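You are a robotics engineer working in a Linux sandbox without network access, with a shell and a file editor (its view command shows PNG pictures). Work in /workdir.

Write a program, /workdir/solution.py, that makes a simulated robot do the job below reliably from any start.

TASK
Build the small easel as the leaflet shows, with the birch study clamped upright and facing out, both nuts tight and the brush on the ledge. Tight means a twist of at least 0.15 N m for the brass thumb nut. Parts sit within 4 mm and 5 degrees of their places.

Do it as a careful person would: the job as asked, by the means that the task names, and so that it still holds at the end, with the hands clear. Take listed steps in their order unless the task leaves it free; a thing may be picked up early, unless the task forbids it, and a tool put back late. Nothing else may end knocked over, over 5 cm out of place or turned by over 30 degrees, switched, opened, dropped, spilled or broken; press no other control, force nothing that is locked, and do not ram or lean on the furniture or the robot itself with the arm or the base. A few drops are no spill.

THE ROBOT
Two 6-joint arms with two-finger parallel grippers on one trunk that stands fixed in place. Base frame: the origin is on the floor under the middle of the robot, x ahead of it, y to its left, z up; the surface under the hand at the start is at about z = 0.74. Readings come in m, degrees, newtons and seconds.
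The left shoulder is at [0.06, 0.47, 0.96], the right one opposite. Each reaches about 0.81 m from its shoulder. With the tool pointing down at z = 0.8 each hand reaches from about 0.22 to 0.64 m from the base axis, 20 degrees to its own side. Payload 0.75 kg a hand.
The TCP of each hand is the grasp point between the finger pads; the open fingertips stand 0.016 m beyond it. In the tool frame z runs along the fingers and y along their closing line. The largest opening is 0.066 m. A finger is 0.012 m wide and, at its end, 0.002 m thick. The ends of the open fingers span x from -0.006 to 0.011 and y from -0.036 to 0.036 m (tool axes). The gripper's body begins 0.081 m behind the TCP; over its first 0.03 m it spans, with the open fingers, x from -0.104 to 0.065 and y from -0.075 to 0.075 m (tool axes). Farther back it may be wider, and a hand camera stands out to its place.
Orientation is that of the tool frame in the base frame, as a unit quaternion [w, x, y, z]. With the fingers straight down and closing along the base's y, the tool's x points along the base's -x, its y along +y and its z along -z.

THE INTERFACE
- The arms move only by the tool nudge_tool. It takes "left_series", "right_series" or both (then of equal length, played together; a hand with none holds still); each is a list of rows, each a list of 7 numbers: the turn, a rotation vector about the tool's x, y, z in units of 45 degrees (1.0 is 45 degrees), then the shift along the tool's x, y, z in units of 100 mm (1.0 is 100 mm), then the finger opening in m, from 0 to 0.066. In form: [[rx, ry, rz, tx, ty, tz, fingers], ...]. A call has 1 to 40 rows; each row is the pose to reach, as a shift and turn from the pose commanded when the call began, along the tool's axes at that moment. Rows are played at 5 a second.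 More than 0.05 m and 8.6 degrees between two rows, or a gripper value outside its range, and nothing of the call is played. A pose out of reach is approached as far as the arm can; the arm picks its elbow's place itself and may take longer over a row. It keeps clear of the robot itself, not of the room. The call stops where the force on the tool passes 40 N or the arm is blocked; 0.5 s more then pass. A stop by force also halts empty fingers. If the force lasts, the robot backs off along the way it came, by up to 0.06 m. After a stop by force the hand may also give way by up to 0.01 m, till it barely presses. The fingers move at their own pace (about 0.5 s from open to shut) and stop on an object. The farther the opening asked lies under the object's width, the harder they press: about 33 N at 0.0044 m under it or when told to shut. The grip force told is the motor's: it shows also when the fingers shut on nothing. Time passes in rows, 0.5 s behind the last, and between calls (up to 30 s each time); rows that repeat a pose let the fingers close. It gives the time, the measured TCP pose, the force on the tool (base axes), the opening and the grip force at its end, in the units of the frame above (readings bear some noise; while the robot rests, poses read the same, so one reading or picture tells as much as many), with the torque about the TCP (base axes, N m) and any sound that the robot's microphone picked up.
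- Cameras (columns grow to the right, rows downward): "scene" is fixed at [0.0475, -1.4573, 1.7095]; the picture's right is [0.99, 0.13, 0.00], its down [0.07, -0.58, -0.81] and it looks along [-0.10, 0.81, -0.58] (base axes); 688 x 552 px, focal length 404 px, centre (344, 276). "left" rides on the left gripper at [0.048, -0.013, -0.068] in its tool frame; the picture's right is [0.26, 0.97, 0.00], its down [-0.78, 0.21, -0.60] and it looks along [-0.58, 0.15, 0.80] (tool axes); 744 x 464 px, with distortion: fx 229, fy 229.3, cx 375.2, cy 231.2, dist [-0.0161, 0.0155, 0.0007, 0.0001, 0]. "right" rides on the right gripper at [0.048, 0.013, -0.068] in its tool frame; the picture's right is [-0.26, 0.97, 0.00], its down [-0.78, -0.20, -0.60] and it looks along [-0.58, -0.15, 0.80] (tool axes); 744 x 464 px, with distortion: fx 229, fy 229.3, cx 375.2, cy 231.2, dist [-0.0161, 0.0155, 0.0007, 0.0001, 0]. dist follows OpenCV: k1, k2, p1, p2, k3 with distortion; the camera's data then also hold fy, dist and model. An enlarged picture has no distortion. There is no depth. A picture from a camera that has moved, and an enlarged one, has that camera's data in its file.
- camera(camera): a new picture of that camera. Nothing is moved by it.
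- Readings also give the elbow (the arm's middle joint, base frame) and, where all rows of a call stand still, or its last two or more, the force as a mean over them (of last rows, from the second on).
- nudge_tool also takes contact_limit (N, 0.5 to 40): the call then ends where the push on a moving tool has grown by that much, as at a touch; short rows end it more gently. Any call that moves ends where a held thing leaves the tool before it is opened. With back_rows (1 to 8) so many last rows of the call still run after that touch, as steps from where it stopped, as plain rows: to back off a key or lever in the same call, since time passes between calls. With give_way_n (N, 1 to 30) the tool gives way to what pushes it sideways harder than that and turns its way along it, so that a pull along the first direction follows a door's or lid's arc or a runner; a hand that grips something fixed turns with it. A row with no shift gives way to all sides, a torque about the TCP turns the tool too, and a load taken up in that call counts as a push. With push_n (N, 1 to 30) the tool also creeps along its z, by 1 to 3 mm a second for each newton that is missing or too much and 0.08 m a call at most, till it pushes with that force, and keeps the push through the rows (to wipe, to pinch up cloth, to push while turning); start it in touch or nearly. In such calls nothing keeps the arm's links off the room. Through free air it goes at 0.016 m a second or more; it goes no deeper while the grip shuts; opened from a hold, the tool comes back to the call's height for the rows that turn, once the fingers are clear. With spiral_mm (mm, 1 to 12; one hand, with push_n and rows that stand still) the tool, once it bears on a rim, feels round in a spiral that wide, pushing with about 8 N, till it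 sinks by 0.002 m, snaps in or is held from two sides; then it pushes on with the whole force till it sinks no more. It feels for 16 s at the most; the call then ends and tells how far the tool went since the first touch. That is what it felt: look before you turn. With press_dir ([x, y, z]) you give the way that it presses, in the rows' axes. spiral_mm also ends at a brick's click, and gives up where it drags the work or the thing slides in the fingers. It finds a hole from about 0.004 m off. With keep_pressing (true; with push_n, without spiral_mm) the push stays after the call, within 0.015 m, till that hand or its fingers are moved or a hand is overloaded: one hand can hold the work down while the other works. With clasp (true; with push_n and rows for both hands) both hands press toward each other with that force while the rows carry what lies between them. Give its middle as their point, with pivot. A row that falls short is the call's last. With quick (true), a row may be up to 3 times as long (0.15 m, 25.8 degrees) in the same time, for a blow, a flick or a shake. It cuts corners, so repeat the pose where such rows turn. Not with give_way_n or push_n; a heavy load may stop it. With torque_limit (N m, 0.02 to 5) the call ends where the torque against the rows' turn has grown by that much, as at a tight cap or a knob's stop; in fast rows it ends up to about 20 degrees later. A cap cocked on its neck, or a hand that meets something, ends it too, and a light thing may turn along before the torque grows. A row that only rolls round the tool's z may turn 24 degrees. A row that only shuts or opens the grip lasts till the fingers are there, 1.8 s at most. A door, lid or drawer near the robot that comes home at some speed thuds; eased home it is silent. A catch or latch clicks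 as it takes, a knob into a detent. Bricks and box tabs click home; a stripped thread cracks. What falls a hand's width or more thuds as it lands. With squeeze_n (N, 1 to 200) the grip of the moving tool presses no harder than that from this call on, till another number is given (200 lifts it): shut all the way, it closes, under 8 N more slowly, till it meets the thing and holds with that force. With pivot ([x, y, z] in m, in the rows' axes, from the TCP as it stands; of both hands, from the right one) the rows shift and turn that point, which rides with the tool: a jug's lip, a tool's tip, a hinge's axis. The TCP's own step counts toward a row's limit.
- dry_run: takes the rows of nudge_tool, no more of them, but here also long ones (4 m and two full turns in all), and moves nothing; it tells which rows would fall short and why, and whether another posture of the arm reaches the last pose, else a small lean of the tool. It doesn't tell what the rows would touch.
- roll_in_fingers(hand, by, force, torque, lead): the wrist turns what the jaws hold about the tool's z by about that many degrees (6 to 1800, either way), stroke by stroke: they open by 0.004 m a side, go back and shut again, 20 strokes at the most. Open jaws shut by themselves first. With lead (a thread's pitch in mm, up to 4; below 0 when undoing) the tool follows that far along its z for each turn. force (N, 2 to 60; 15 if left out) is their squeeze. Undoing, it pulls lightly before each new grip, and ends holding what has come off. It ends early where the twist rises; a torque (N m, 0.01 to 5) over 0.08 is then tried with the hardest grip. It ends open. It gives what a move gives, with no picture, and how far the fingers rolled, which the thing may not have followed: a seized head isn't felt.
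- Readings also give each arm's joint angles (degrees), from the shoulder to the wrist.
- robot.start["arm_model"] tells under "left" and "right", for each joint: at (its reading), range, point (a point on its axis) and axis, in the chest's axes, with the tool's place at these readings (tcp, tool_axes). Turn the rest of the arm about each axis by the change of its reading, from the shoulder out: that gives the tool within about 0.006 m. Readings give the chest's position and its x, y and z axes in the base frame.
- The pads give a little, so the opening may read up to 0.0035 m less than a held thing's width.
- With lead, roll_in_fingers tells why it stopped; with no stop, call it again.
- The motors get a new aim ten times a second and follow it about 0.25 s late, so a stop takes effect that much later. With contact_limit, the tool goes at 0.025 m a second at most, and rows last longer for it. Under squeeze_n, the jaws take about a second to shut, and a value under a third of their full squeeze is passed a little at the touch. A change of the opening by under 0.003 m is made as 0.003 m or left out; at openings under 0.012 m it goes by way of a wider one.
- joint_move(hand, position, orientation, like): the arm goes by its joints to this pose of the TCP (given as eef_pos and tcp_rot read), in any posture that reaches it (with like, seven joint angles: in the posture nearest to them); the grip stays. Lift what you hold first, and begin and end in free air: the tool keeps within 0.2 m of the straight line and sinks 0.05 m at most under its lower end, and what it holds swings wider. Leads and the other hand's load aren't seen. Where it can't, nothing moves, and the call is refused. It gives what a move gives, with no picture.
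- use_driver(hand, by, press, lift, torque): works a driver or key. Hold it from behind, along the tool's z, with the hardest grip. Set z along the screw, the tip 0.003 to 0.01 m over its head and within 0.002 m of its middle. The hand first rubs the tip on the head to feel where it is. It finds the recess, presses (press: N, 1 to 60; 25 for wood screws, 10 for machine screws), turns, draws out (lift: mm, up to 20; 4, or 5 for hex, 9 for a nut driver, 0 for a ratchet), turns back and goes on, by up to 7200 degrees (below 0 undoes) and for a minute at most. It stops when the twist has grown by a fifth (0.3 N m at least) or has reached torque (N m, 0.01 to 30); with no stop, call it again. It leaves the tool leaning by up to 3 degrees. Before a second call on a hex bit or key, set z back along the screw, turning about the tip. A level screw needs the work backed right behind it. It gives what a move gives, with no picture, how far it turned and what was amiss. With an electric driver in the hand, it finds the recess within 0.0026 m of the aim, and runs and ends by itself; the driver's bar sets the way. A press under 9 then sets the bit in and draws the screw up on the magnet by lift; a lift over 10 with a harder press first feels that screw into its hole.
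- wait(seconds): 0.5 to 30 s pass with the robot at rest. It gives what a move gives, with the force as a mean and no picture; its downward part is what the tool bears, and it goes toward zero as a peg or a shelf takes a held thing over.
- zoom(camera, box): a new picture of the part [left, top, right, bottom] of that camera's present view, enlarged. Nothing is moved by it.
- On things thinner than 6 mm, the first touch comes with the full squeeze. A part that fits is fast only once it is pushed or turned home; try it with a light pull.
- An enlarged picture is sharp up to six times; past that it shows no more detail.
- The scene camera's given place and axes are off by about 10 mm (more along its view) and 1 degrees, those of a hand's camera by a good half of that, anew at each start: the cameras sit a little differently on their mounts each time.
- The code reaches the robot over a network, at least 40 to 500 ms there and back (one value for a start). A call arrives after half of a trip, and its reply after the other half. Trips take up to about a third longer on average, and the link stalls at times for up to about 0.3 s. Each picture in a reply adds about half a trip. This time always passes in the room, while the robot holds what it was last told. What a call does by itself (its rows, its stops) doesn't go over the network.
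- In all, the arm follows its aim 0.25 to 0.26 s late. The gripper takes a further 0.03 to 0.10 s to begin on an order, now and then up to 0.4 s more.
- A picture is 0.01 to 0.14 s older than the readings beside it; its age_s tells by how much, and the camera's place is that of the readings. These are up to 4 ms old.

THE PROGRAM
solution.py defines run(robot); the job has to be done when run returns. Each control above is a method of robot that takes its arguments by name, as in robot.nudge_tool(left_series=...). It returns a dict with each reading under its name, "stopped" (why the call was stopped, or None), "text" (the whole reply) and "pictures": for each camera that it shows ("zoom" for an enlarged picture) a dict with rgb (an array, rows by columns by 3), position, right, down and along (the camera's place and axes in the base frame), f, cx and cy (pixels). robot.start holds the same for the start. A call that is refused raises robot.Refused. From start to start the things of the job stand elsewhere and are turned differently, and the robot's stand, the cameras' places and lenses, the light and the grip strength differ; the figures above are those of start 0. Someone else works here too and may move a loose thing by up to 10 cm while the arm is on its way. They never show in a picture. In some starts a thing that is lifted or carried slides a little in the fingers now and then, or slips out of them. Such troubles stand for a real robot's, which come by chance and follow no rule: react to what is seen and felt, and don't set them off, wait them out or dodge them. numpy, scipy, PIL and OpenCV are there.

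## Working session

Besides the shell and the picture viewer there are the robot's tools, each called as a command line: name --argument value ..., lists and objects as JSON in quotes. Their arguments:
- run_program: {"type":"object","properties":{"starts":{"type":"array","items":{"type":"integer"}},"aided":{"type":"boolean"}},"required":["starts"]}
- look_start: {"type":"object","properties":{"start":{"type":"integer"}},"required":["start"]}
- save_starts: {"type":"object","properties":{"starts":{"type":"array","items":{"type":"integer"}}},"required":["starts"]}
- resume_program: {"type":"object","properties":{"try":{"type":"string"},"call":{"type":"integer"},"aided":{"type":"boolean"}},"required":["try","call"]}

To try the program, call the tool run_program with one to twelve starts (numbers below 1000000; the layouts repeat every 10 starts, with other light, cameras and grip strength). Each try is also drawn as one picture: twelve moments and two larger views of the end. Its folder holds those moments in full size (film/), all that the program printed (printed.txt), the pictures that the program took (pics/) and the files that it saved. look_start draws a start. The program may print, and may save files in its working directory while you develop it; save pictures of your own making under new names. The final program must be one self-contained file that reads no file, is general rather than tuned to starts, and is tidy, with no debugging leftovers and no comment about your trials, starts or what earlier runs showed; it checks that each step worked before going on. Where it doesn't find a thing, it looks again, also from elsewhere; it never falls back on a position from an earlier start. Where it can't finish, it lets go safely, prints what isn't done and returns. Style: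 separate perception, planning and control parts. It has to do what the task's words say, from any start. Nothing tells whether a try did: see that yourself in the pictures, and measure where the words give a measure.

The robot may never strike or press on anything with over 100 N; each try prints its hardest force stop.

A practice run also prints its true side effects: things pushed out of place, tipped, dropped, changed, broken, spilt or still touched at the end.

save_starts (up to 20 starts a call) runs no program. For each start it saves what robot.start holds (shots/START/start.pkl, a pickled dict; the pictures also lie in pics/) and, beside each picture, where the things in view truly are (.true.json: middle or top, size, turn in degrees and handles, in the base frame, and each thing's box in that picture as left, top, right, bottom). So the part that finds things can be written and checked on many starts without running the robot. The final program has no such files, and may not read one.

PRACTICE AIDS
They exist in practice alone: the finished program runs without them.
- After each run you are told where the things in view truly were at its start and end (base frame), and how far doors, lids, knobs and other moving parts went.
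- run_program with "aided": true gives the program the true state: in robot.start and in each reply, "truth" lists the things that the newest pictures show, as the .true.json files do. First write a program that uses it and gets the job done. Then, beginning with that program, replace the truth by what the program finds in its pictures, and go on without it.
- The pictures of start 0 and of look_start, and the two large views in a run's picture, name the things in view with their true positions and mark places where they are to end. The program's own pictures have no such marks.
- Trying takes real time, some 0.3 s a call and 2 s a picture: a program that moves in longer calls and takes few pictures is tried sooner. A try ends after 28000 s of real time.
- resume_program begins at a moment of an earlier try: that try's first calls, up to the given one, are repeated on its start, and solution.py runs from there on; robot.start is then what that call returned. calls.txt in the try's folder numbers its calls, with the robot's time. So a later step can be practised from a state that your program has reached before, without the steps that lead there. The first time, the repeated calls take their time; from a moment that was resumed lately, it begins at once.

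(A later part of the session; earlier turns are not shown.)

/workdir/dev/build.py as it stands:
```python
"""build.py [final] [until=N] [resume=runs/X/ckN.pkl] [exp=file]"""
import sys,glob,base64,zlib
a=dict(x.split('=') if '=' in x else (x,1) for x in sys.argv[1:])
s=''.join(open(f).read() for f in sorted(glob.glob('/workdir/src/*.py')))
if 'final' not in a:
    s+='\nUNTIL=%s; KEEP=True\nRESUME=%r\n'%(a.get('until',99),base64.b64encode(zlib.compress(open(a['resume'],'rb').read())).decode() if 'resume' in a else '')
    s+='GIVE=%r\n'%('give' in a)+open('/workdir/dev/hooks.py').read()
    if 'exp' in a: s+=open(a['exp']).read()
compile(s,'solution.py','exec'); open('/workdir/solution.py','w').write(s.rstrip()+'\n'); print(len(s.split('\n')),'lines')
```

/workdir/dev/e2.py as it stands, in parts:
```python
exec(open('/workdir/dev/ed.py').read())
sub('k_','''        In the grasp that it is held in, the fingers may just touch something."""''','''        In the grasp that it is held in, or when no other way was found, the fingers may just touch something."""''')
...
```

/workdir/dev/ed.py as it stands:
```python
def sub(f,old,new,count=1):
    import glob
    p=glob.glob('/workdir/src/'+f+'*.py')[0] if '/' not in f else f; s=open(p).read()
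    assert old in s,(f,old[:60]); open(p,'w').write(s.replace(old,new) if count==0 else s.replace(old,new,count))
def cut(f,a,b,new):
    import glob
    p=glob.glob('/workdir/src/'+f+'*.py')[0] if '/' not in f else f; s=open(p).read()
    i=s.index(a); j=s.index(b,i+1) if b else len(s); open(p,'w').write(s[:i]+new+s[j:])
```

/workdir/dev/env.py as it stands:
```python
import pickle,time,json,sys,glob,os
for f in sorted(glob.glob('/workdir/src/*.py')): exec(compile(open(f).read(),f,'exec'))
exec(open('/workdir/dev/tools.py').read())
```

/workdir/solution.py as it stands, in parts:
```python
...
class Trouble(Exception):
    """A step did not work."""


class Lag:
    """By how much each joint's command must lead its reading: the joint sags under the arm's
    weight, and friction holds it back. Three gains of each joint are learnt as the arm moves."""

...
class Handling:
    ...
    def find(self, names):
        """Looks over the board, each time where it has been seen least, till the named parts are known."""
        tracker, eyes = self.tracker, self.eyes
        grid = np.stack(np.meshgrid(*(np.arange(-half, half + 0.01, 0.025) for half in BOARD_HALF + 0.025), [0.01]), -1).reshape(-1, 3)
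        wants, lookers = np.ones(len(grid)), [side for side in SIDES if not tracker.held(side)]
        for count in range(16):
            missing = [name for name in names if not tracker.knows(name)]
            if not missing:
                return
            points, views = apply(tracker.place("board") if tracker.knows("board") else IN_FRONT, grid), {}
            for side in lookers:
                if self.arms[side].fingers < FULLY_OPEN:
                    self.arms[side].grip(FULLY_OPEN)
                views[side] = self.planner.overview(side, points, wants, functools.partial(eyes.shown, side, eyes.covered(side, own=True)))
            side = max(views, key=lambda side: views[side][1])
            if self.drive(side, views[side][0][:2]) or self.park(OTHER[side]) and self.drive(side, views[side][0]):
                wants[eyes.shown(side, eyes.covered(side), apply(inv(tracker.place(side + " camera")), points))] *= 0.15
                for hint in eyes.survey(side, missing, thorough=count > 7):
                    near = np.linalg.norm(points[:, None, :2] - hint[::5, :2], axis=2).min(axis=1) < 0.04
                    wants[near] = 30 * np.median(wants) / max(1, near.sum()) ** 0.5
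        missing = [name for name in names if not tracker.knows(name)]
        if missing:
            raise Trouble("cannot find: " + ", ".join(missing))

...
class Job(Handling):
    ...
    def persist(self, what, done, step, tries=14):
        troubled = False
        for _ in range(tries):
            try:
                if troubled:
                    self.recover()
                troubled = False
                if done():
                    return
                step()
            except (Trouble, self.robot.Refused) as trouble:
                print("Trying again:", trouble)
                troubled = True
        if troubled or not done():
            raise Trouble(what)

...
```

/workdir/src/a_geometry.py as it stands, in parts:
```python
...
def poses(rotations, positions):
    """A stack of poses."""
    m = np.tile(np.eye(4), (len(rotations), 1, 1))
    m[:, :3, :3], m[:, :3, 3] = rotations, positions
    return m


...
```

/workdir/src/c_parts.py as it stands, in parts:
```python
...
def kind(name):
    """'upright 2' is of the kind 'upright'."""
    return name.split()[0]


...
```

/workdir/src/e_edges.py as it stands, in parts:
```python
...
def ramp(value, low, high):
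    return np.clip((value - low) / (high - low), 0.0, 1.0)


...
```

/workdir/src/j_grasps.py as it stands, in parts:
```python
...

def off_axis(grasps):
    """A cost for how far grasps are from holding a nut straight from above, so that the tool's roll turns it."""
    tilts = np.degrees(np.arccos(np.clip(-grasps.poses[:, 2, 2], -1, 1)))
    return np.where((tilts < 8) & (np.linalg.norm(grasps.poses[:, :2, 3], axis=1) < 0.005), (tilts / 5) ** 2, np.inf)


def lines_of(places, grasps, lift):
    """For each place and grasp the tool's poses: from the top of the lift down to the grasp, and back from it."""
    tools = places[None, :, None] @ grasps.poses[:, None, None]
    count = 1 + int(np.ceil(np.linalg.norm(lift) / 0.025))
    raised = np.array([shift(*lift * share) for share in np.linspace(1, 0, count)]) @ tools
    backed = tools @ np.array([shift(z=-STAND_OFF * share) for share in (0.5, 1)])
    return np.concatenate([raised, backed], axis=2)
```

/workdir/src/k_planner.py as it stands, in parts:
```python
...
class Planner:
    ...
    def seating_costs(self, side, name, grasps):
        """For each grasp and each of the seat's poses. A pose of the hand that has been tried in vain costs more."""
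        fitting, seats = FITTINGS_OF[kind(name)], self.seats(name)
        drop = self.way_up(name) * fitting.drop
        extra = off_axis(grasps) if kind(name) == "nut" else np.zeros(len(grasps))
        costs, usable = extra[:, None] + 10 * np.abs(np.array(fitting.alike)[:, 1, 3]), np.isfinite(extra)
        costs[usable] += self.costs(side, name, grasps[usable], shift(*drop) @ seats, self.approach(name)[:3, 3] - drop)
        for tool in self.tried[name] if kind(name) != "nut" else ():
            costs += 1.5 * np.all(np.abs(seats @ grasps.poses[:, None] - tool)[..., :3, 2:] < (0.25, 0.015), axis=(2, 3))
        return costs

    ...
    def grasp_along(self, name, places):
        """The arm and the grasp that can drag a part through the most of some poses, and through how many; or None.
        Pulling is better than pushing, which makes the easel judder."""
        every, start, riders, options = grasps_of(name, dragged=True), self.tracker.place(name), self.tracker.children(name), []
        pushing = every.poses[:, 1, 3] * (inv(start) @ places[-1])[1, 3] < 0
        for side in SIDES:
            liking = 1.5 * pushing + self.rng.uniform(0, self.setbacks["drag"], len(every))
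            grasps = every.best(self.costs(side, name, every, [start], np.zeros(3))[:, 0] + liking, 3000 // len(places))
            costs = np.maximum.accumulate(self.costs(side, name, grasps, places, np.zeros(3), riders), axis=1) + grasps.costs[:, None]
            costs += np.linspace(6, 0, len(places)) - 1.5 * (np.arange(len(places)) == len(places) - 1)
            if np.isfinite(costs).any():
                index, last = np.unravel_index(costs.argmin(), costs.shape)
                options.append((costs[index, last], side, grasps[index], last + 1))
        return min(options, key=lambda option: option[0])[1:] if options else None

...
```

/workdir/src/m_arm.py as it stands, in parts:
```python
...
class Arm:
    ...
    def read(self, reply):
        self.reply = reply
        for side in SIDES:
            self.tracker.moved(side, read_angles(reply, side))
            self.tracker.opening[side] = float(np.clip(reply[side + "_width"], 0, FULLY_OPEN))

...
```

```bash
cd /workdir; grep -n "off_axis" src/*.py dev/*.py | cut -c1-120; cat > /tmp/e3.py <<'E'
exec(open('dev/ed.py').read())
cut('j_','def off_axis','def lines_of','''def awkwardness(name, grasps):
    """A cost for seating a part in each of some grasps. A nut must be held straight from above, so that the tool's roll turns it.
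    A level hand on the clamp brings its palm close to the study's corner."""
    tilts = np.degrees(np.arccos(np.clip(-grasps.poses[:, 2, 2], -1, 1)))
    if kind(name) == "nut":
        return np.where((tilts < 8) & (np.linalg.norm(grasps.poses[:, :2, 3], axis=1) < 0.005), (tilts / 5) ** 2, np.inf)
    return 2.5 * (name == "clamp") * ramp(tilts, 72, 88)


''')
sub('k_','''        extra = off_axis(grasps) if kind(name) == "nut" else np.zeros(len(grasps))
''','''        extra = awkwardness(name, grasps)
''')
sub('k_','''        Pulling is better than pushing, which makes the easel judder."""''','''        Pulling is preferred, as the study tends to creep on an easel that is pushed."""''')
E
python /tmp/e3.py; grep -n "def ramp" -A3 src/*.py; python dev/t28.py 0123456789 "clamp" 2>&1 | cut -c1-200; for r in runs/030_start3? runs/031_start4?; do echo -n "$(basename $r): "; grep "PLAN clamp" $r/log.txt | sed 's/ \+/ /g' | cut -d' ' -f6-22 | sed 's/pinch\[[^]]*\]//; s/\] \[.*//' | head -3 | tr '\n' '|'; echo; done
```

```text
src/j_grasps.py:115:def off_axis(grasps):
src/k_planner.py:127:        extra = off_axis(grasps) if kind(name) == "nut" else np.zeros(len(grasps))
src/e_edges.py:6:def ramp(value, low, high):
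src/e_edges.py-7-    return np.clip((value - low) / (high - low), 0.0, 1.0)
src/e_edges.py-8-
src/e_edges.py-9-
layout 0 (0.507, -0.12) []
  clamp: right picks at [0. 0. 9.] az 23 pitch 45 q [  -5   33  116  118   22 -140]
      seat cost 0.6 az -0 pitch 56 q [ 46  28  78 -30  54  60] [ 0.509 -0.12   0.936] 0.0s
layout 1 (0.457, -0.07) ['nut 2']
  clamp: right picks at [0. 0. 9.] az -175 pitch 52 q [14 51 73  5 93  7]
      seat cost 0.4 az 0 pitch 63 q [  53   31   70  -23   64 -119] [ 0.459 -0.07   0.936] 0.0s
layout 2 (0.507, -0.07) []
  clamp: right picks at [0. 0. 9.] az -103 pitch 38 q [ 24  55  73 -39  90 141]
      seat cost 0.2 az -0 pitch 48 q [ 52  34  71 -40  54  70] [ 0.509 -0.07   0.936] 0.0s
layout 3 (0.507, -0.02) []
  clamp: right picks at [0. 0. 9.] az -125 pitch 75 q [ 19  26 114 -11  53 -28]
      lay cost 0.9 az -16 pitch 75 q [  44   27  112  -23   35 -103] [ 0.395 -0.217  0.764] 0.2s
  clamp: right picks at [0. 0. 9.] az -16 pitch 30 q [ 62  39 120 -89  58 156]
      seat cost 0.9 az -0 pitch 41 q [ 57  41  61 -49  57  78] [ 0.509 -0.02   0.936] 0.0s
layout 4 (0.507, -0.02) []
  clamp: right picks at [0. 0. 9.] az -75 pitch 75 q [ 23  51  65 -16  67 104]
      lay cost 1.5 az 165 pitch 75 q [  32   39   88   12   64 -139] [ 0.413 -0.206  0.764] 0.2s
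  clamp: right picks at [0. 0. 9.] az -15 pitch 30 q [ 61  40 116 -90  57 153]
      seat cost 1.4 az 0 pitch 41 q [ 57  41  61 -49  57  78] [ 0.509 -0.02   0.936] 0.1s
layout 5 (0.457, -0.12) []
  clamp: right picks at [0. 0. 9.] az 103 pitch 60 q [ -10   21  130   38   48 -144]
      seat cost 0.2 az 0 pitch 71 q [ 46  27  75 -15  66  51] [ 0.459 -0.12   0.936] 0.0s
layout 6 (0.557, -0.02) []
  clamp: right picks at [0. 0. 9.] az -105 pitch 75 q [ 19  31 104 -15  55 134]
      hand over cost 5.5 az 114 pitch 74 q [53 14 76 14 82 60] [ 0.292 -0.07   1.027] 0.1s
         to [0. 0. 9.]
      seat cost 3.8 az -90 pitch 0 q [ -29   62   50 -102   63  -76] [ 0.559 -0.02   0.936] 0.1s
layout 7 (0.457, -0.07) []
  clamp: right picks at [0. 0. 9.] az -113 pitch 53 q [ 23  31 117 -28  64 -25]
      seat cost 0.5 az 104 pitch 51 q [ 32  34  70  40  68 113] [ 0.459 -0.07   0.936] 0.0s
layout 8 (0.507, -0.02) []
  clamp: right picks at [0. 0. 9.] az 37 pitch 75 q [ 13  32 101  11  33 -33]
      lay cost 1.5 az 165 pitch 75 q [  32   39   88   12   64 -139] [ 0.413 -0.206  0.764] 0.2s
  clamp: right picks at [0. 0. 9.] az -15 pitch 30 q [ 61  40 116 -90  57 153]
      seat cost 1.4 az 0 pitch 41 q [ 57  41  61 -49  57  78] [ 0.509 -0.02   0.936] 0.0s
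layout 9 (0.457, -0.07) ['nut 2']
  clamp: right picks at [0. 0. 9.] az -123 pitch 45 q [ 32  37 109 -18  77 -14]
      seat cost 0.2 az 0 pitch 56 q [  55   29   77  -33   58 -111] [ 0.459 -0.07   0.936] 0.0s
030_start30: [right, z[-0.3 0. -1. ] y[ 0. -1. -0.],lay 1.2|[right, z[-0.3 0. -1. ] y[ 0. -1. -0.],lay 1.1|[right, z[ 0. -0.7 -0.7] y[-1. -0. 0.],seat 1.1|
030_start31: [right, z[ 0. 0.6 -0.8] y[-1. -0. -0.],seat 0.5|[right, z[-0. 0.6 -0.8] y[-1. -0. -0.],seat 0.2|
030_start32: [right, z[-0.3 0. -1. ] y[ 0. -1. -0.],hand over 3.0|[right, z[-0.3 -0. -1. ] y[ 0. -1. 0.],hand over 2.8|[left, z[-0. 1. -0.1] y[1. 0. 0.],seat 2.0|
030_start33: 
030_start34: [right, z[-0.3 0. -1. ] y[ 0. -1. -0.],lay 1.4|[right, z[-0.3 -0. -1. ] y[-0. -1. 0.],lay 1.5|[right, z[ 0.9 0. -0.5] y[0. 1. 0.],seat 1.5|
030_start35: [right, z[ 0. 0.5 -0.9] y[1. 0. 0.],seat 0.3|[right, z[ 0. 0.5 -0.9] y[ 1. -0. 0.],seat 0.0|
030_start36: [right, z[ 0.9 0. -0.4] y[0. 1. 0.],seat 2.5|[right, z[ 0.9 -0. -0.4] y[-0. 1. -0.],seat 1.0|
030_start37: [right, z[ 0. 0.6 -0.8] y[1. 0. 0.],seat 0.5|[right, z[-0. 0.6 -0.8] y[ 1. 0. -0.],seat 0.2|
030_start38: [right, z[-0.3 0. -1. ] y[ 0. -1. -0.],hand over 2.6|[right, z[-0.3 0. -1. ] y[ 0. -1. -0.],lay 1.4|[right, z[-0.9 0. -0.5] y[ 0. -1. -0.],seat 1.7|
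030_start39: [right, z[ 0.7 0. -0.7] y[ 0. -1. 0.],seat 0.5|[right, z[ 0.7 0. -0.7] y[ 0. -1. -0.],seat 0.5|
031_start40: 
031_start41: [right, z[ 0. -0.6 -0.8] y[1. 0. 0.],seat 0.5|[right, z[ 0. -0.6 -0.8] y[1. 0. 0.],seat 0.2|
031_start42: [right, z[-0.3 0. -1. ] y[ 0. -1. -0.],hand over 2.2|[right, z[-0.3 0. -1. ] y[-0. -1. -0.],hand over 2.3|[left, z[-0. 1. -0.] y[ 1. 0. -0.],seat 1.3|
031_start43: 
031_start44: 
031_start45: [right, z[ 0. -0.5 -0.9] y[-1. -0. 0.],seat 0.3|[right, z[ 0. -0.5 -0.9] y[-1. -0. -0.],seat 0.0|
031_start46: 
031_start47: [right, z[ 0. -0.7 -0.7] y[-1. -0. 0.],seat 1.8|[right, z[-0. -0.7 -0.7] y[-1. 0. 0.],seat 2.1|
031_start48: 
031_start49: [right, z[ 0.6 0. -0.8] y[ 0. -1. 0.],seat 0.5|[right, z[ 0.6 0. -0.8] y[-0. -1. -0.],seat 0.7|
```

```bash
cd /workdir; cat > /tmp/e4.py <<'E'
exec(open('dev/ed.py').read())
sub('m_','''    """A step did not work."""
''','''    """A step did not work."""


class Missing(Trouble):
    """A search of the whole board did not show a part."""
''')
sub('n_','''            raise Trouble("cannot find: "''','''            raise Missing("cannot find: "''')
sub('p_','''        troubled = False
        for _ in range(tries):
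            try:''','''        troubled, searches = False, 0
        for _ in range(tries):
            try:''')
sub('p_','''                print("Trying again:", trouble)
                troubled = True
''','''                troubled, searches = True, searches + isinstance(trouble, Missing)
                if searches > 3:
                    raise
                print("Trying again:", trouble)
''')
E
python /tmp/e4.py; python dev/build.py give; python -c "import ast;ast.parse(open('solution.py').read())"; wc -l solution.py
```

```text
2955 lines
2954 solution.py
```

run_program --starts '[50,51,52,53,54,55,56,57,58,59]'

```text
start 50: the program ran to its end; ended at 1701 s after 1041 calls; force stops 0; side effects: none; picture: runs/032_start50/film.png
truly, at the start (base frame, m): easel upright middle [0.475, 0.051, 0.759], turned -92.0 degrees; easel upright middle [0.485, 0.109, 0.759], turned -88.0 degrees; easel mast middle [0.465, 0.157, 0.759], turned -89.0 degrees; easel ledge middle [0.463, -0.33, 0.761], turned -179.0 degrees; birch study middle [0.625, -0.375, 0.813], turned -90.0 degrees; easel clamp block middle [0.565, -0.442, 0.763], turned 113.0 degrees; easel head rail middle [0.46, 0.212, 0.758], turned -1.0 degrees; sable brush middle [0.345, -0.12, 0.765], turned -112.0 degrees; brass thumb nut middle [0.629, 0.217, 0.759], turned -128.0 degrees; brass thumb nut middle [0.621, 0.068, 0.759], turned -179.0 degrees; easel base middle [0.507, -0.12, 0.774], turned -90.0 degrees; easel work board middle [0.49, -0.12, 0.759], turned -90.0 degrees; folded painting t-shirt middle [0.47, 0.415, 0.771], turned -89.0 degrees; folded painting t-shirt middle [0.48, 0.419, 0.75], turned -91.0 degrees
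truly, at the end (base frame, m): easel upright middle [0.502, -0.051, 0.878], turned -90.0 degrees; easel upright middle [0.503, -0.19, 0.878], turned 90.0 degrees; easel mast middle [0.505, -0.121, 0.887], turned 90.0 degrees; easel ledge middle [0.473, -0.121, 0.807], turned -90.0 degrees; birch study middle [0.486, -0.12, 0.872], turned -90.0 degrees; easel clamp block middle [0.515, -0.121, 0.934], turned 90.0 degrees; easel head rail middle [0.524, -0.12, 0.972], turned 90.0 degrees; sable brush middle [0.458, -0.12, 0.819], turned -180.0 degrees; brass thumb nut middle [0.526, -0.19, 0.987], turned -170.0 degrees; brass thumb nut middle [0.526, -0.051, 0.987], turned -120.0 degrees; folded painting t-shirt middle [0.47, 0.415, 0.771], turned -89.0 degrees; folded painting t-shirt middle [0.48, 0.419, 0.75], turned -91.0 degrees
Trying again: the study does not slide
Trying again: the study does not slide
Trying again: the left arm was stopped on its way
Trying again: the rail did not come up
Trying again: the rail does not go down
calls 1041 clock 1701.2 real 3142 cpu 94

start 51: the program ran to its end; ended at 1886 s after 934 calls; force stops 0; side effects: none; picture: runs/032_start51/film.png
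truly, at the start (base frame, m): easel upright middle [0.425, 0.101, 0.759], turned -92.0 degrees; easel upright middle [0.435, 0.159, 0.759], turned -88.0 degrees; easel mast middle [0.415, 0.207, 0.759], turned -89.0 degrees; easel ledge middle [0.444, -0.265, 0.761], turned -177.0 degrees; birch study middle [0.575, -0.325, 0.813], turned -90.0 degrees; easel clamp block middle [0.432, -0.358, 0.763], turned 95.0 degrees; easel head rail middle [0.376, 0.279, 0.758], turned -6.0 degrees; sable brush middle [0.295, -0.07, 0.765], turned -110.0 degrees; brass thumb nut middle [0.602, 0.033, 0.759], turned -106.0 degrees; brass thumb nut middle [0.625, 0.13, 0.752], turned -89.0 degrees; easel base middle [0.457, -0.07, 0.774], turned -90.0 degrees; easel work board middle [0.44, -0.07, 0.759], turned -90.0 degrees; folded painting t-shirt middle [0.42, 0.465, 0.771], turned -89.0 degrees; folded painting t-shirt middle [0.43, 0.469, 0.75], turned -91.0 degrees
truly, at the end (base frame, m): easel upright middle [0.448, -0.14, 0.878], turned 89.0 degrees; easel upright middle [0.45, -0.002, 0.878], turned -91.0 degrees; easel mast middle [0.451, -0.071, 0.887], turned -91.0 degrees; easel ledge middle [0.42, -0.07, 0.807], turned -91.0 degrees; birch study middle [0.433, -0.07, 0.872], turned -91.0 degrees; easel clamp block middle [0.462, -0.072, 0.934], turned -91.0 degrees; easel head rail middle [0.47, -0.072, 0.972], turned 89.0 degrees; sable brush middle [0.405, -0.069, 0.819], turned -1.0 degrees; brass thumb nut middle [0.474, -0.002, 0.987], turned 8.0 degrees; brass thumb nut middle [0.472, -0.141, 0.987], turned 49.0 degrees; folded painting t-shirt middle [0.42, 0.465, 0.771], turned -89.0 degrees; folded painting t-shirt middle [0.43, 0.469, 0.75],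 turned -91.0 degrees; blue ringed brush middle [0.62, -0.512, 0.761], turned -90.0 degrees; red ringed brush middle [0.62, -0.544, 0.761], turned -90.0 degrees
Trying again: the ledge did not come up
calls 934 clock 1885.6 real 3099 cpu 92

start 52: the program ran to its end; ended at 1849 s after 1068 calls; force stops 0; side effects: none; picture: runs/032_start52/film.png
truly, at the start (base frame, m): easel upright middle [0.475, 0.101, 0.759], turned -92.0 degrees; easel upright middle [0.485, 0.159, 0.759], turned -88.0 degrees; easel mast middle [0.465, 0.207, 0.759], turned -89.0 degrees; easel ledge middle [0.352, -0.338, 0.761], turned -102.0 degrees; birch study middle [0.625, -0.325, 0.813], turned -90.0 degrees; easel clamp block middle [0.493, -0.419, 0.763], turned -13.0 degrees; easel head rail middle [0.46, 0.262, 0.758], turned -1.0 degrees; sable brush middle [0.345, -0.07, 0.765], turned -94.0 degrees; brass thumb nut middle [0.372, 0.046, 0.759], turned -84.0 degrees; brass thumb nut middle [0.673, 0.243, 0.752], turned 85.0 degrees; easel base middle [0.507, -0.07, 0.774], turned -90.0 degrees; easel work board middle [0.49, -0.07, 0.759], turned -90.0 degrees; folded painting t-shirt middle [0.47, 0.465, 0.771], turned -89.0 degrees
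truly, at the end (base frame, m): easel upright middle [0.503, -0.001, 0.878], turned -90.0 degrees; easel upright middle [0.503, -0.14, 0.878], turned 90.0 degrees; easel mast middle [0.505, -0.07, 0.887], turned -90.0 degrees; easel ledge middle [0.473, -0.071, 0.807], turned -90.0 degrees; birch study middle [0.486, -0.07, 0.872], turned -90.0 degrees; easel clamp block middle [0.515, -0.071, 0.934], turned 90.0 degrees; easel head rail middle [0.525, -0.07, 0.972], turned 90.0 degrees; sable brush middle [0.459, -0.072, 0.819], turned -180.0 degrees; brass thumb nut middle [0.527, -0.001, 0.987], turned 150.0 degrees; brass thumb nut middle [0.527, -0.139, 0.987], turned -106.0 degrees; folded painting t-shirt middle [0.47, 0.465, 0.771], turned -89.0 degrees; folded painting t-shirt middle [0.48, 0.469, 0.75], turned -91.0 degrees
Trying again: the study does not slide
Trying again: the study does not slide
Trying again: the study does not slide
Trying again: the study does not slide
Trying again: the study does not slide
Trying again: the study does not slide
Trying again: the nut 2 is not where it was
calls 1068 clock 1848.7 real 3115 cpu 125

start 53: the program ran to its end; ended at 2369 s after 1101 calls; force stops 0; side effects: none; picture: runs/032_start53/film.png
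truly, at the start (base frame, m): easel upright middle [0.475, 0.151, 0.759], turned -92.0 degrees; easel upright middle [0.485, 0.209, 0.759], turned -88.0 degrees; easel mast middle [0.465, 0.257, 0.759], turned -89.0 degrees; easel ledge middle [0.407, -0.23, 0.761], turned -21.0 degrees; birch study middle [0.625, -0.275, 0.813], turned -90.0 degrees; easel clamp block middle [0.384, -0.393, 0.759], turned -35.0 degrees; easel head rail middle [0.46, 0.312, 0.758], turned -1.0 degrees; sable brush middle [0.345, -0.02, 0.765], turned -107.0 degrees; brass thumb nut middle [0.656, 0.227, 0.759], turned -164.0 degrees; brass thumb nut middle [0.655, 0.118, 0.759], turned 71.0 degrees; easel base middle [0.507, -0.02, 0.774], turned -90.0 degrees; easel work board middle [0.49, -0.02, 0.759], turned -90.0 degrees; folded painting t-shirt middle [0.47, 0.515, 0.771], turned -89.0 degrees; folded painting t-shirt middle [0.48, 0.519, 0.75], turned -91.0 degrees
truly, at the end (base frame, m): easel upright middle [0.498, -0.091, 0.878], turned 90.0 degrees; easel upright middle [0.497, 0.048, 0.878], turned -90.0 degrees; easel mast middle [0.5, -0.021, 0.887], turned 90.0 degrees; easel ledge middle [0.468, -0.021, 0.807], turned -90.0 degrees; birch study middle [0.482, -0.019, 0.871], turned -90.0 degrees; easel clamp block middle [0.51, -0.02, 0.934], turned 90.0 degrees; easel head rail middle [0.52, -0.021, 0.972], turned 90.0 degrees; sable brush middle [0.453, -0.016, 0.819], turned -180.0 degrees; brass thumb nut middle [0.522, -0.09, 0.987], turned -125.0 degrees; brass thumb nut middle [0.521, 0.048, 0.987], turned -100.0 degrees; folded painting t-shirt middle [0.47, 0.515, 0.771], turned -89.0 degrees; folded painting t-shirt middle [0.48, 0.519, 0.75],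 turned -91.0 degrees
Trying again: the study does not slide
Trying again: the study does not slide
Trying again: the study does not slide
Trying again: the nut 1 is not seen on its stud
calls 1101 clock 2368.7 real 3918 cpu 136

start 54: the program ran to its end; ended at 1890 s after 1052 calls; force stops 0; side effects: none; picture: runs/032_start54/film.png
truly, at the start (base frame, m): easel upright middle [0.475, 0.151, 0.759], turned -92.0 degrees; easel upright middle [0.485, 0.209, 0.759], turned -88.0 degrees; easel mast middle [0.465, 0.257, 0.759], turned -89.0 degrees; easel ledge middle [0.337, -0.31, 0.761], turned -93.0 degrees; birch study middle [0.625, -0.275, 0.813], turned -90.0 degrees; easel clamp block middle [0.572, -0.311, 0.763], turned 15.0 degrees; easel head rail middle [0.443, 0.327, 0.758], turned 178.0 degrees; sable brush middle [0.345, -0.02, 0.765], turned -106.0 degrees; brass thumb nut middle [0.634, 0.204, 0.759], turned -67.0 degrees; brass thumb nut middle [0.661, 0.132, 0.759], turned 148.0 degrees; easel base middle [0.508, -0.02, 0.774], turned -90.0 degrees; easel work board middle [0.49, -0.02, 0.759], turned -90.0 degrees; folded painting t-shirt middle [0.47, 0.516, 0.771], turned -89.0 degrees; folded painting t-shirt middle [0.48, 0.52, 0.75], turned -91.0 degrees
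truly, at the end (base frame, m): easel upright middle [0.52, -0.087, 0.878], turned 88.0 degrees; easel upright middle [0.526, 0.052, 0.878], turned -92.0 degrees; easel mast middle [0.525, -0.018, 0.887], turned -92.0 degrees; easel ledge middle [0.493, -0.017, 0.807], turned -92.0 degrees; birch study middle [0.507, -0.014, 0.871], turned -92.0 degrees; easel clamp block middle [0.536, -0.018, 0.934], turned 88.0 degrees; easel head rail middle [0.544, -0.019, 0.972], turned -93.0 degrees; sable brush middle [0.479, -0.017, 0.819], turned -2.0 degrees; brass thumb nut middle [0.55, 0.051, 0.987], turned -4.0 degrees; brass thumb nut middle [0.544, -0.088, 0.987], turned -14.0 degrees; folded painting t-shirt middle [0.47, 0.516, 0.771], turned -89.0 degrees; folded painting t-shirt middle [0.48, 0.52, 0.75], turned -91.0 degrees
Trying again: the study does not slide
Trying again: the study does not slide
Trying again: the study does not slide
Trying again: the study does not slide
Trying again: the brush cannot be lined up
calls 1052 clock 1890.2 real 3423 cpu 110

start 55: the program ran to its end; ended at 1744 s after 843 calls; force stops 0; side effects: none; picture: runs/032_start55/film.png
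truly, at the start (base frame, m): easel upright middle [0.425, 0.051, 0.759], turned -92.0 degrees; easel upright middle [0.435, 0.109, 0.759], turned -88.0 degrees; easel mast middle [0.415, 0.157, 0.759], turned -89.0 degrees; easel ledge middle [0.405, -0.334, 0.761], turned 1.0 degrees; birch study middle [0.575, -0.375, 0.813], turned -90.0 degrees; easel clamp block middle [0.339, -0.421, 0.763], turned 13.0 degrees; easel head rail middle [0.476, 0.202, 0.758], turned 178.0 degrees; sable brush middle [0.295, -0.12, 0.765], turned -104.0 degrees; brass thumb nut middle [0.582, 0.014, 0.759], turned 165.0 degrees; brass thumb nut middle [0.325, 0.214, 0.759], turned 86.0 degrees; easel base middle [0.458, -0.12, 0.774], turned -90.0 degrees; easel work board middle [0.44, -0.12, 0.759], turned -90.0 degrees; folded painting t-shirt middle [0.42, 0.415, 0.771], turned -89.0 degrees; folded painting t-shirt middle [0.43, 0.42, 0.75], turned -91.0 degrees
truly, at the end (base frame, m): easel upright middle [0.451, -0.19, 0.878], turned 89.0 degrees; easel upright middle [0.452, -0.052, 0.878], turned -91.0 degrees; easel mast middle [0.454, -0.121, 0.887], turned -91.0 degrees; easel ledge middle [0.422, -0.12, 0.807], turned -91.0 degrees; birch study middle [0.436, -0.12, 0.871], turned -91.0 degrees; easel clamp block middle [0.464, -0.121, 0.934], turned -91.0 degrees; easel head rail middle [0.474, -0.121, 0.972], turned -90.0 degrees; sable brush middle [0.407, -0.121, 0.819], turned -2.0 degrees; brass thumb nut middle [0.476, -0.052, 0.987], turned 54.0 degrees; brass thumb nut middle [0.475, -0.19, 0.987], turned -96.0 degrees; folded painting t-shirt middle [0.42, 0.415, 0.771], turned -89.0 degrees; folded painting t-shirt middle [0.43, 0.42, 0.75],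 turned -91.0 degrees; easel base middle [0.458, -0.121, 0.774], turned -91.0 degrees
Trying again: the nut 1 does not show from the hand
Trying again: the ledge is not where it was
calls 843 clock 1743.4 real 3111 cpu 87

start 56: the program ran to its end; ended at 1202 s after 892 calls; force stops 0; side effects: none; picture: runs/032_start56/film.png
truly, at the start (base frame, m): easel upright middle [0.525, 0.151, 0.759], turned -92.0 degrees; easel upright middle [0.535, 0.209, 0.759], turned -88.0 degrees; easel mast middle [0.515, 0.257, 0.759], turned -89.0 degrees; easel ledge middle [0.523, -0.238, 0.761], turned 158.0 degrees; birch study middle [0.675, -0.275, 0.813], turned -90.0 degrees; easel clamp block middle [0.443, -0.383, 0.759], turned -15.0 degrees; easel head rail middle [0.569, 0.347, 0.758], turned 177.0 degrees; sable brush middle [0.395, -0.02, 0.765], turned -105.0 degrees; brass thumb nut middle [0.697, 0.331, 0.759], turned -173.0 degrees; brass thumb nut middle [0.416, 0.34, 0.759], turned 169.0 degrees; easel base middle [0.557, -0.02, 0.774], turned -90.0 degrees; easel work board middle [0.54, -0.02, 0.759], turned -90.0 degrees; folded painting t-shirt middle [0.52, 0.515, 0.771], turned -89.0 degrees; folded painting t-shirt middle [0.53, 0.519, 0.75], turned -91.0 degrees
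truly, at the end (base frame, m): easel upright middle [0.55, 0.048, 0.878], turned -91.0 degrees; easel upright middle [0.548, -0.092, 0.878], turned 89.0 degrees; easel mast middle [0.551, -0.021, 0.887], turned -91.0 degrees; easel ledge middle [0.52, -0.021, 0.807], turned -91.0 degrees; birch study middle [0.533, -0.015, 0.871], turned -91.0 degrees; easel clamp block middle [0.562, -0.02, 0.934], turned 89.0 degrees; easel head rail middle [0.571, -0.021, 0.972], turned -91.0 degrees; sable brush middle [0.394, -0.02, 0.765], turned -96.0 degrees; brass thumb nut middle [0.697, 0.33, 0.759], turned -173.0 degrees; brass thumb nut middle [0.446, -0.078, 0.759], turned -61.0 degrees; folded painting t-shirt middle [0.52, 0.515, 0.771], turned -89.0 degrees; folded painting t-shirt middle [0.53, 0.519, 0.75], turned -91.0 degrees
Trying again: the study does not slide
Trying again: the study does not slide
Trying again: the study does not slide
Trying again: the study does not slide
Trying again: the study does not slide
Trying again: the study does not slide
Trying again: the right arm has no free way
Trying again: the right arm has no free way
Not done: the nut 1 is not tight
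Not in place or not tight: brush, nut 1, nut 2
calls 892 clock 1202.2 real 2230 cpu 106

start 57: the program ran to its end; ended at 1604 s after 868 calls; force stops 0; side effects: none; picture: runs/032_start57/film.png
truly, at the start (base frame, m): easel upright middle [0.425, 0.101, 0.759], turned -92.0 degrees; easel upright middle [0.435, 0.159, 0.759], turned -88.0 degrees; easel mast middle [0.415, 0.207, 0.759], turned -89.0 degrees; easel ledge middle [0.405, -0.284, 0.761], turned 1.0 degrees; birch study middle [0.575, -0.325, 0.813], turned -90.0 degrees; easel clamp block middle [0.347, -0.451, 0.761], turned 67.0 degrees; easel head rail middle [0.41, 0.262, 0.758], turned -1.0 degrees; sable brush middle [0.295, -0.07, 0.765], turned -107.0 degrees; brass thumb nut middle [0.607, 0.179, 0.759], turned 5.0 degrees; brass thumb nut middle [0.627, -0.096, 0.752], turned -88.0 degrees; easel base middle [0.458, -0.07, 0.774], turned -90.0 degrees; easel work board middle [0.44, -0.07, 0.759], turned -90.0 degrees
truly, at the end (base frame, m): easel upright middle [0.448, -0.141, 0.878], turned 89.0 degrees; easel upright middle [0.45, -0.001, 0.878], turned -91.0 degrees; easel mast middle [0.451, -0.072, 0.887], turned -91.0 degrees; easel ledge middle [0.419, -0.071, 0.807], turned -91.0 degrees; birch study middle [0.432, -0.071, 0.872], turned -91.0 degrees; easel clamp block middle [0.461, -0.072, 0.934], turned -91.0 degrees; easel head rail middle [0.47, -0.072, 0.972], turned -92.0 degrees; sable brush middle [0.405, -0.07, 0.819], turned 179.0 degrees; brass thumb nut middle [0.474, -0.002, 0.987], turned -122.0 degrees; brass thumb nut middle [0.472, -0.141, 0.987], turned 22.0 degrees; folded painting t-shirt middle [0.42, 0.465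, 0.771], turned -89.0 degrees; folded painting t-shirt middle [0.43, 0.47, 0.75], turned -91.0 degrees; blue ringed brush middle [0.62, -0.512, 0.761], turned -90.0 degrees
Trying again: the ledge did not come up
Trying again: there is no way to handle the brush
calls 868 clock 1604.1 real 2827 cpu 97

start 58: the program ran to its end; ended at 1834 s after 1020 calls; force stops 0; side effects: none; picture: runs/032_start58/film.png
truly, at the start (base frame, m): easel upright middle [0.475, 0.151, 0.759], turned -92.0 degrees; easel upright middle [0.485, 0.209, 0.759], turned -88.0 degrees; easel mast middle [0.465, 0.257, 0.759], turned -89.0 degrees; easel ledge middle [0.405, -0.228, 0.761], turned -17.0 degrees; birch study middle [0.625, -0.275, 0.813], turned -90.0 degrees; easel clamp block middle [0.519, -0.344, 0.763], turned 127.0 degrees; easel head rail middle [0.45, 0.332, 0.758], turned -162.0 degrees; sable brush middle [0.345, -0.02, 0.765], turned -107.0 degrees; brass thumb nut middle [0.569, 0.324, 0.759], turned -157.0 degrees; easel base middle [0.508, -0.02, 0.774], turned -90.0 degrees; easel work board middle [0.49, -0.02, 0.759], turned -90.0 degrees; folded painting t-shirt middle [0.47, 0.516, 0.771], turned -89.0 degrees; folded painting t-shirt middle [0.48, 0.52, 0.75], turned -91.0 degrees
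truly, at the end (base frame, m): easel upright middle [0.499, -0.09, 0.878], turned 89.0 degrees; easel upright middle [0.502, 0.049, 0.878], turned -91.0 degrees; easel mast middle [0.503, -0.02, 0.887], turned -91.0 degrees; easel ledge middle [0.471, -0.02, 0.807], turned -91.0 degrees; birch study middle [0.485, -0.019, 0.871], turned -91.0 degrees; easel clamp block middle [0.513, -0.02, 0.934], turned -91.0 degrees; easel head rail middle [0.523, -0.021, 0.972], turned 88.0 degrees; sable brush middle [0.456, -0.017, 0.819], turned -1.0 degrees; brass thumb nut middle [0.523, -0.09, 0.987], turned -160.0 degrees; folded painting t-shirt middle [0.47, 0.516, 0.771], turned -89.0 degrees; folded painting t-shirt middle [0.48, 0.52, 0.75], turned -91.0 degrees
Trying again: the ledge does not sit in its place
Trying again: the ledge does not show from the hand
Trying again: the ledge does not show from the hand
Trying again: the mast is not where it was
calls 1020 clock 1833.6 real 3121 cpu 110

start 59: the program ran to its end; ended at 1662 s after 987 calls; force stops 0; side effects: none; picture: runs/032_start59/film.png
truly, at the start (base frame, m): easel upright middle [0.425, 0.101, 0.759], turned -92.0 degrees; easel upright middle [0.435, 0.159, 0.759], turned -88.0 degrees; easel mast middle [0.415, 0.207, 0.759], turned -89.0 degrees; easel ledge middle [0.412, -0.246, 0.761], turned -7.0 degrees; birch study middle [0.575, -0.325, 0.813], turned -90.0 degrees; easel clamp block middle [0.311, -0.389, 0.763], turned 147.0 degrees; easel head rail middle [0.41, 0.262, 0.758], turned -1.0 degrees; sable brush middle [0.295, -0.07, 0.765], turned -110.0 degrees; brass thumb nut middle [0.609, 0.08, 0.759], turned 63.0 degrees; brass thumb nut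 middle [0.582, -0.095, 0.759], turned 54.0 degrees; easel base middle [0.457, -0.07, 0.774], turned -90.0 degrees; easel work board middle [0.44, -0.07, 0.759], turned -90.0 degrees; folded painting t-shirt middle [0.42, 0.465, 0.771], turned -89.0 degrees; folded painting t-shirt middle [0.43, 0.469, 0.75], turned -91.0 degrees
truly, at the end (base frame, m): easel upright middle [0.448, -0.141, 0.878], turned 89.0 degrees; easel upright middle [0.45, -0.002, 0.878], turned -91.0 degrees; easel mast middle [0.451, -0.072, 0.887], turned -91.0 degrees; easel ledge middle [0.42, -0.072, 0.807], turned -91.0 degrees; birch study middle [0.432, -0.071, 0.872], turned -91.0 degrees; easel clamp block middle [0.462, -0.072, 0.934], turned -91.0 degrees; easel head rail middle [0.471, -0.072, 0.972], turned 89.0 degrees; sable brush middle [0.405, -0.072, 0.819], turned 179.0 degrees; brass thumb nut middle [0.474, -0.003, 0.987], turned 15.0 degrees; brass thumb nut middle [0.472, -0.141, 0.987], turned 172.0 degrees; folded painting t-shirt middle [0.42, 0.465, 0.771], turned -89.0 degrees; folded painting t-shirt middle [0.43, 0.469, 0.75], turned -91.0 degrees; blue ringed brush middle [0.62, -0.512, 0.761], turned -90.0 degrees
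calls 987 clock 1662.0 real 2988 cpu 86
```

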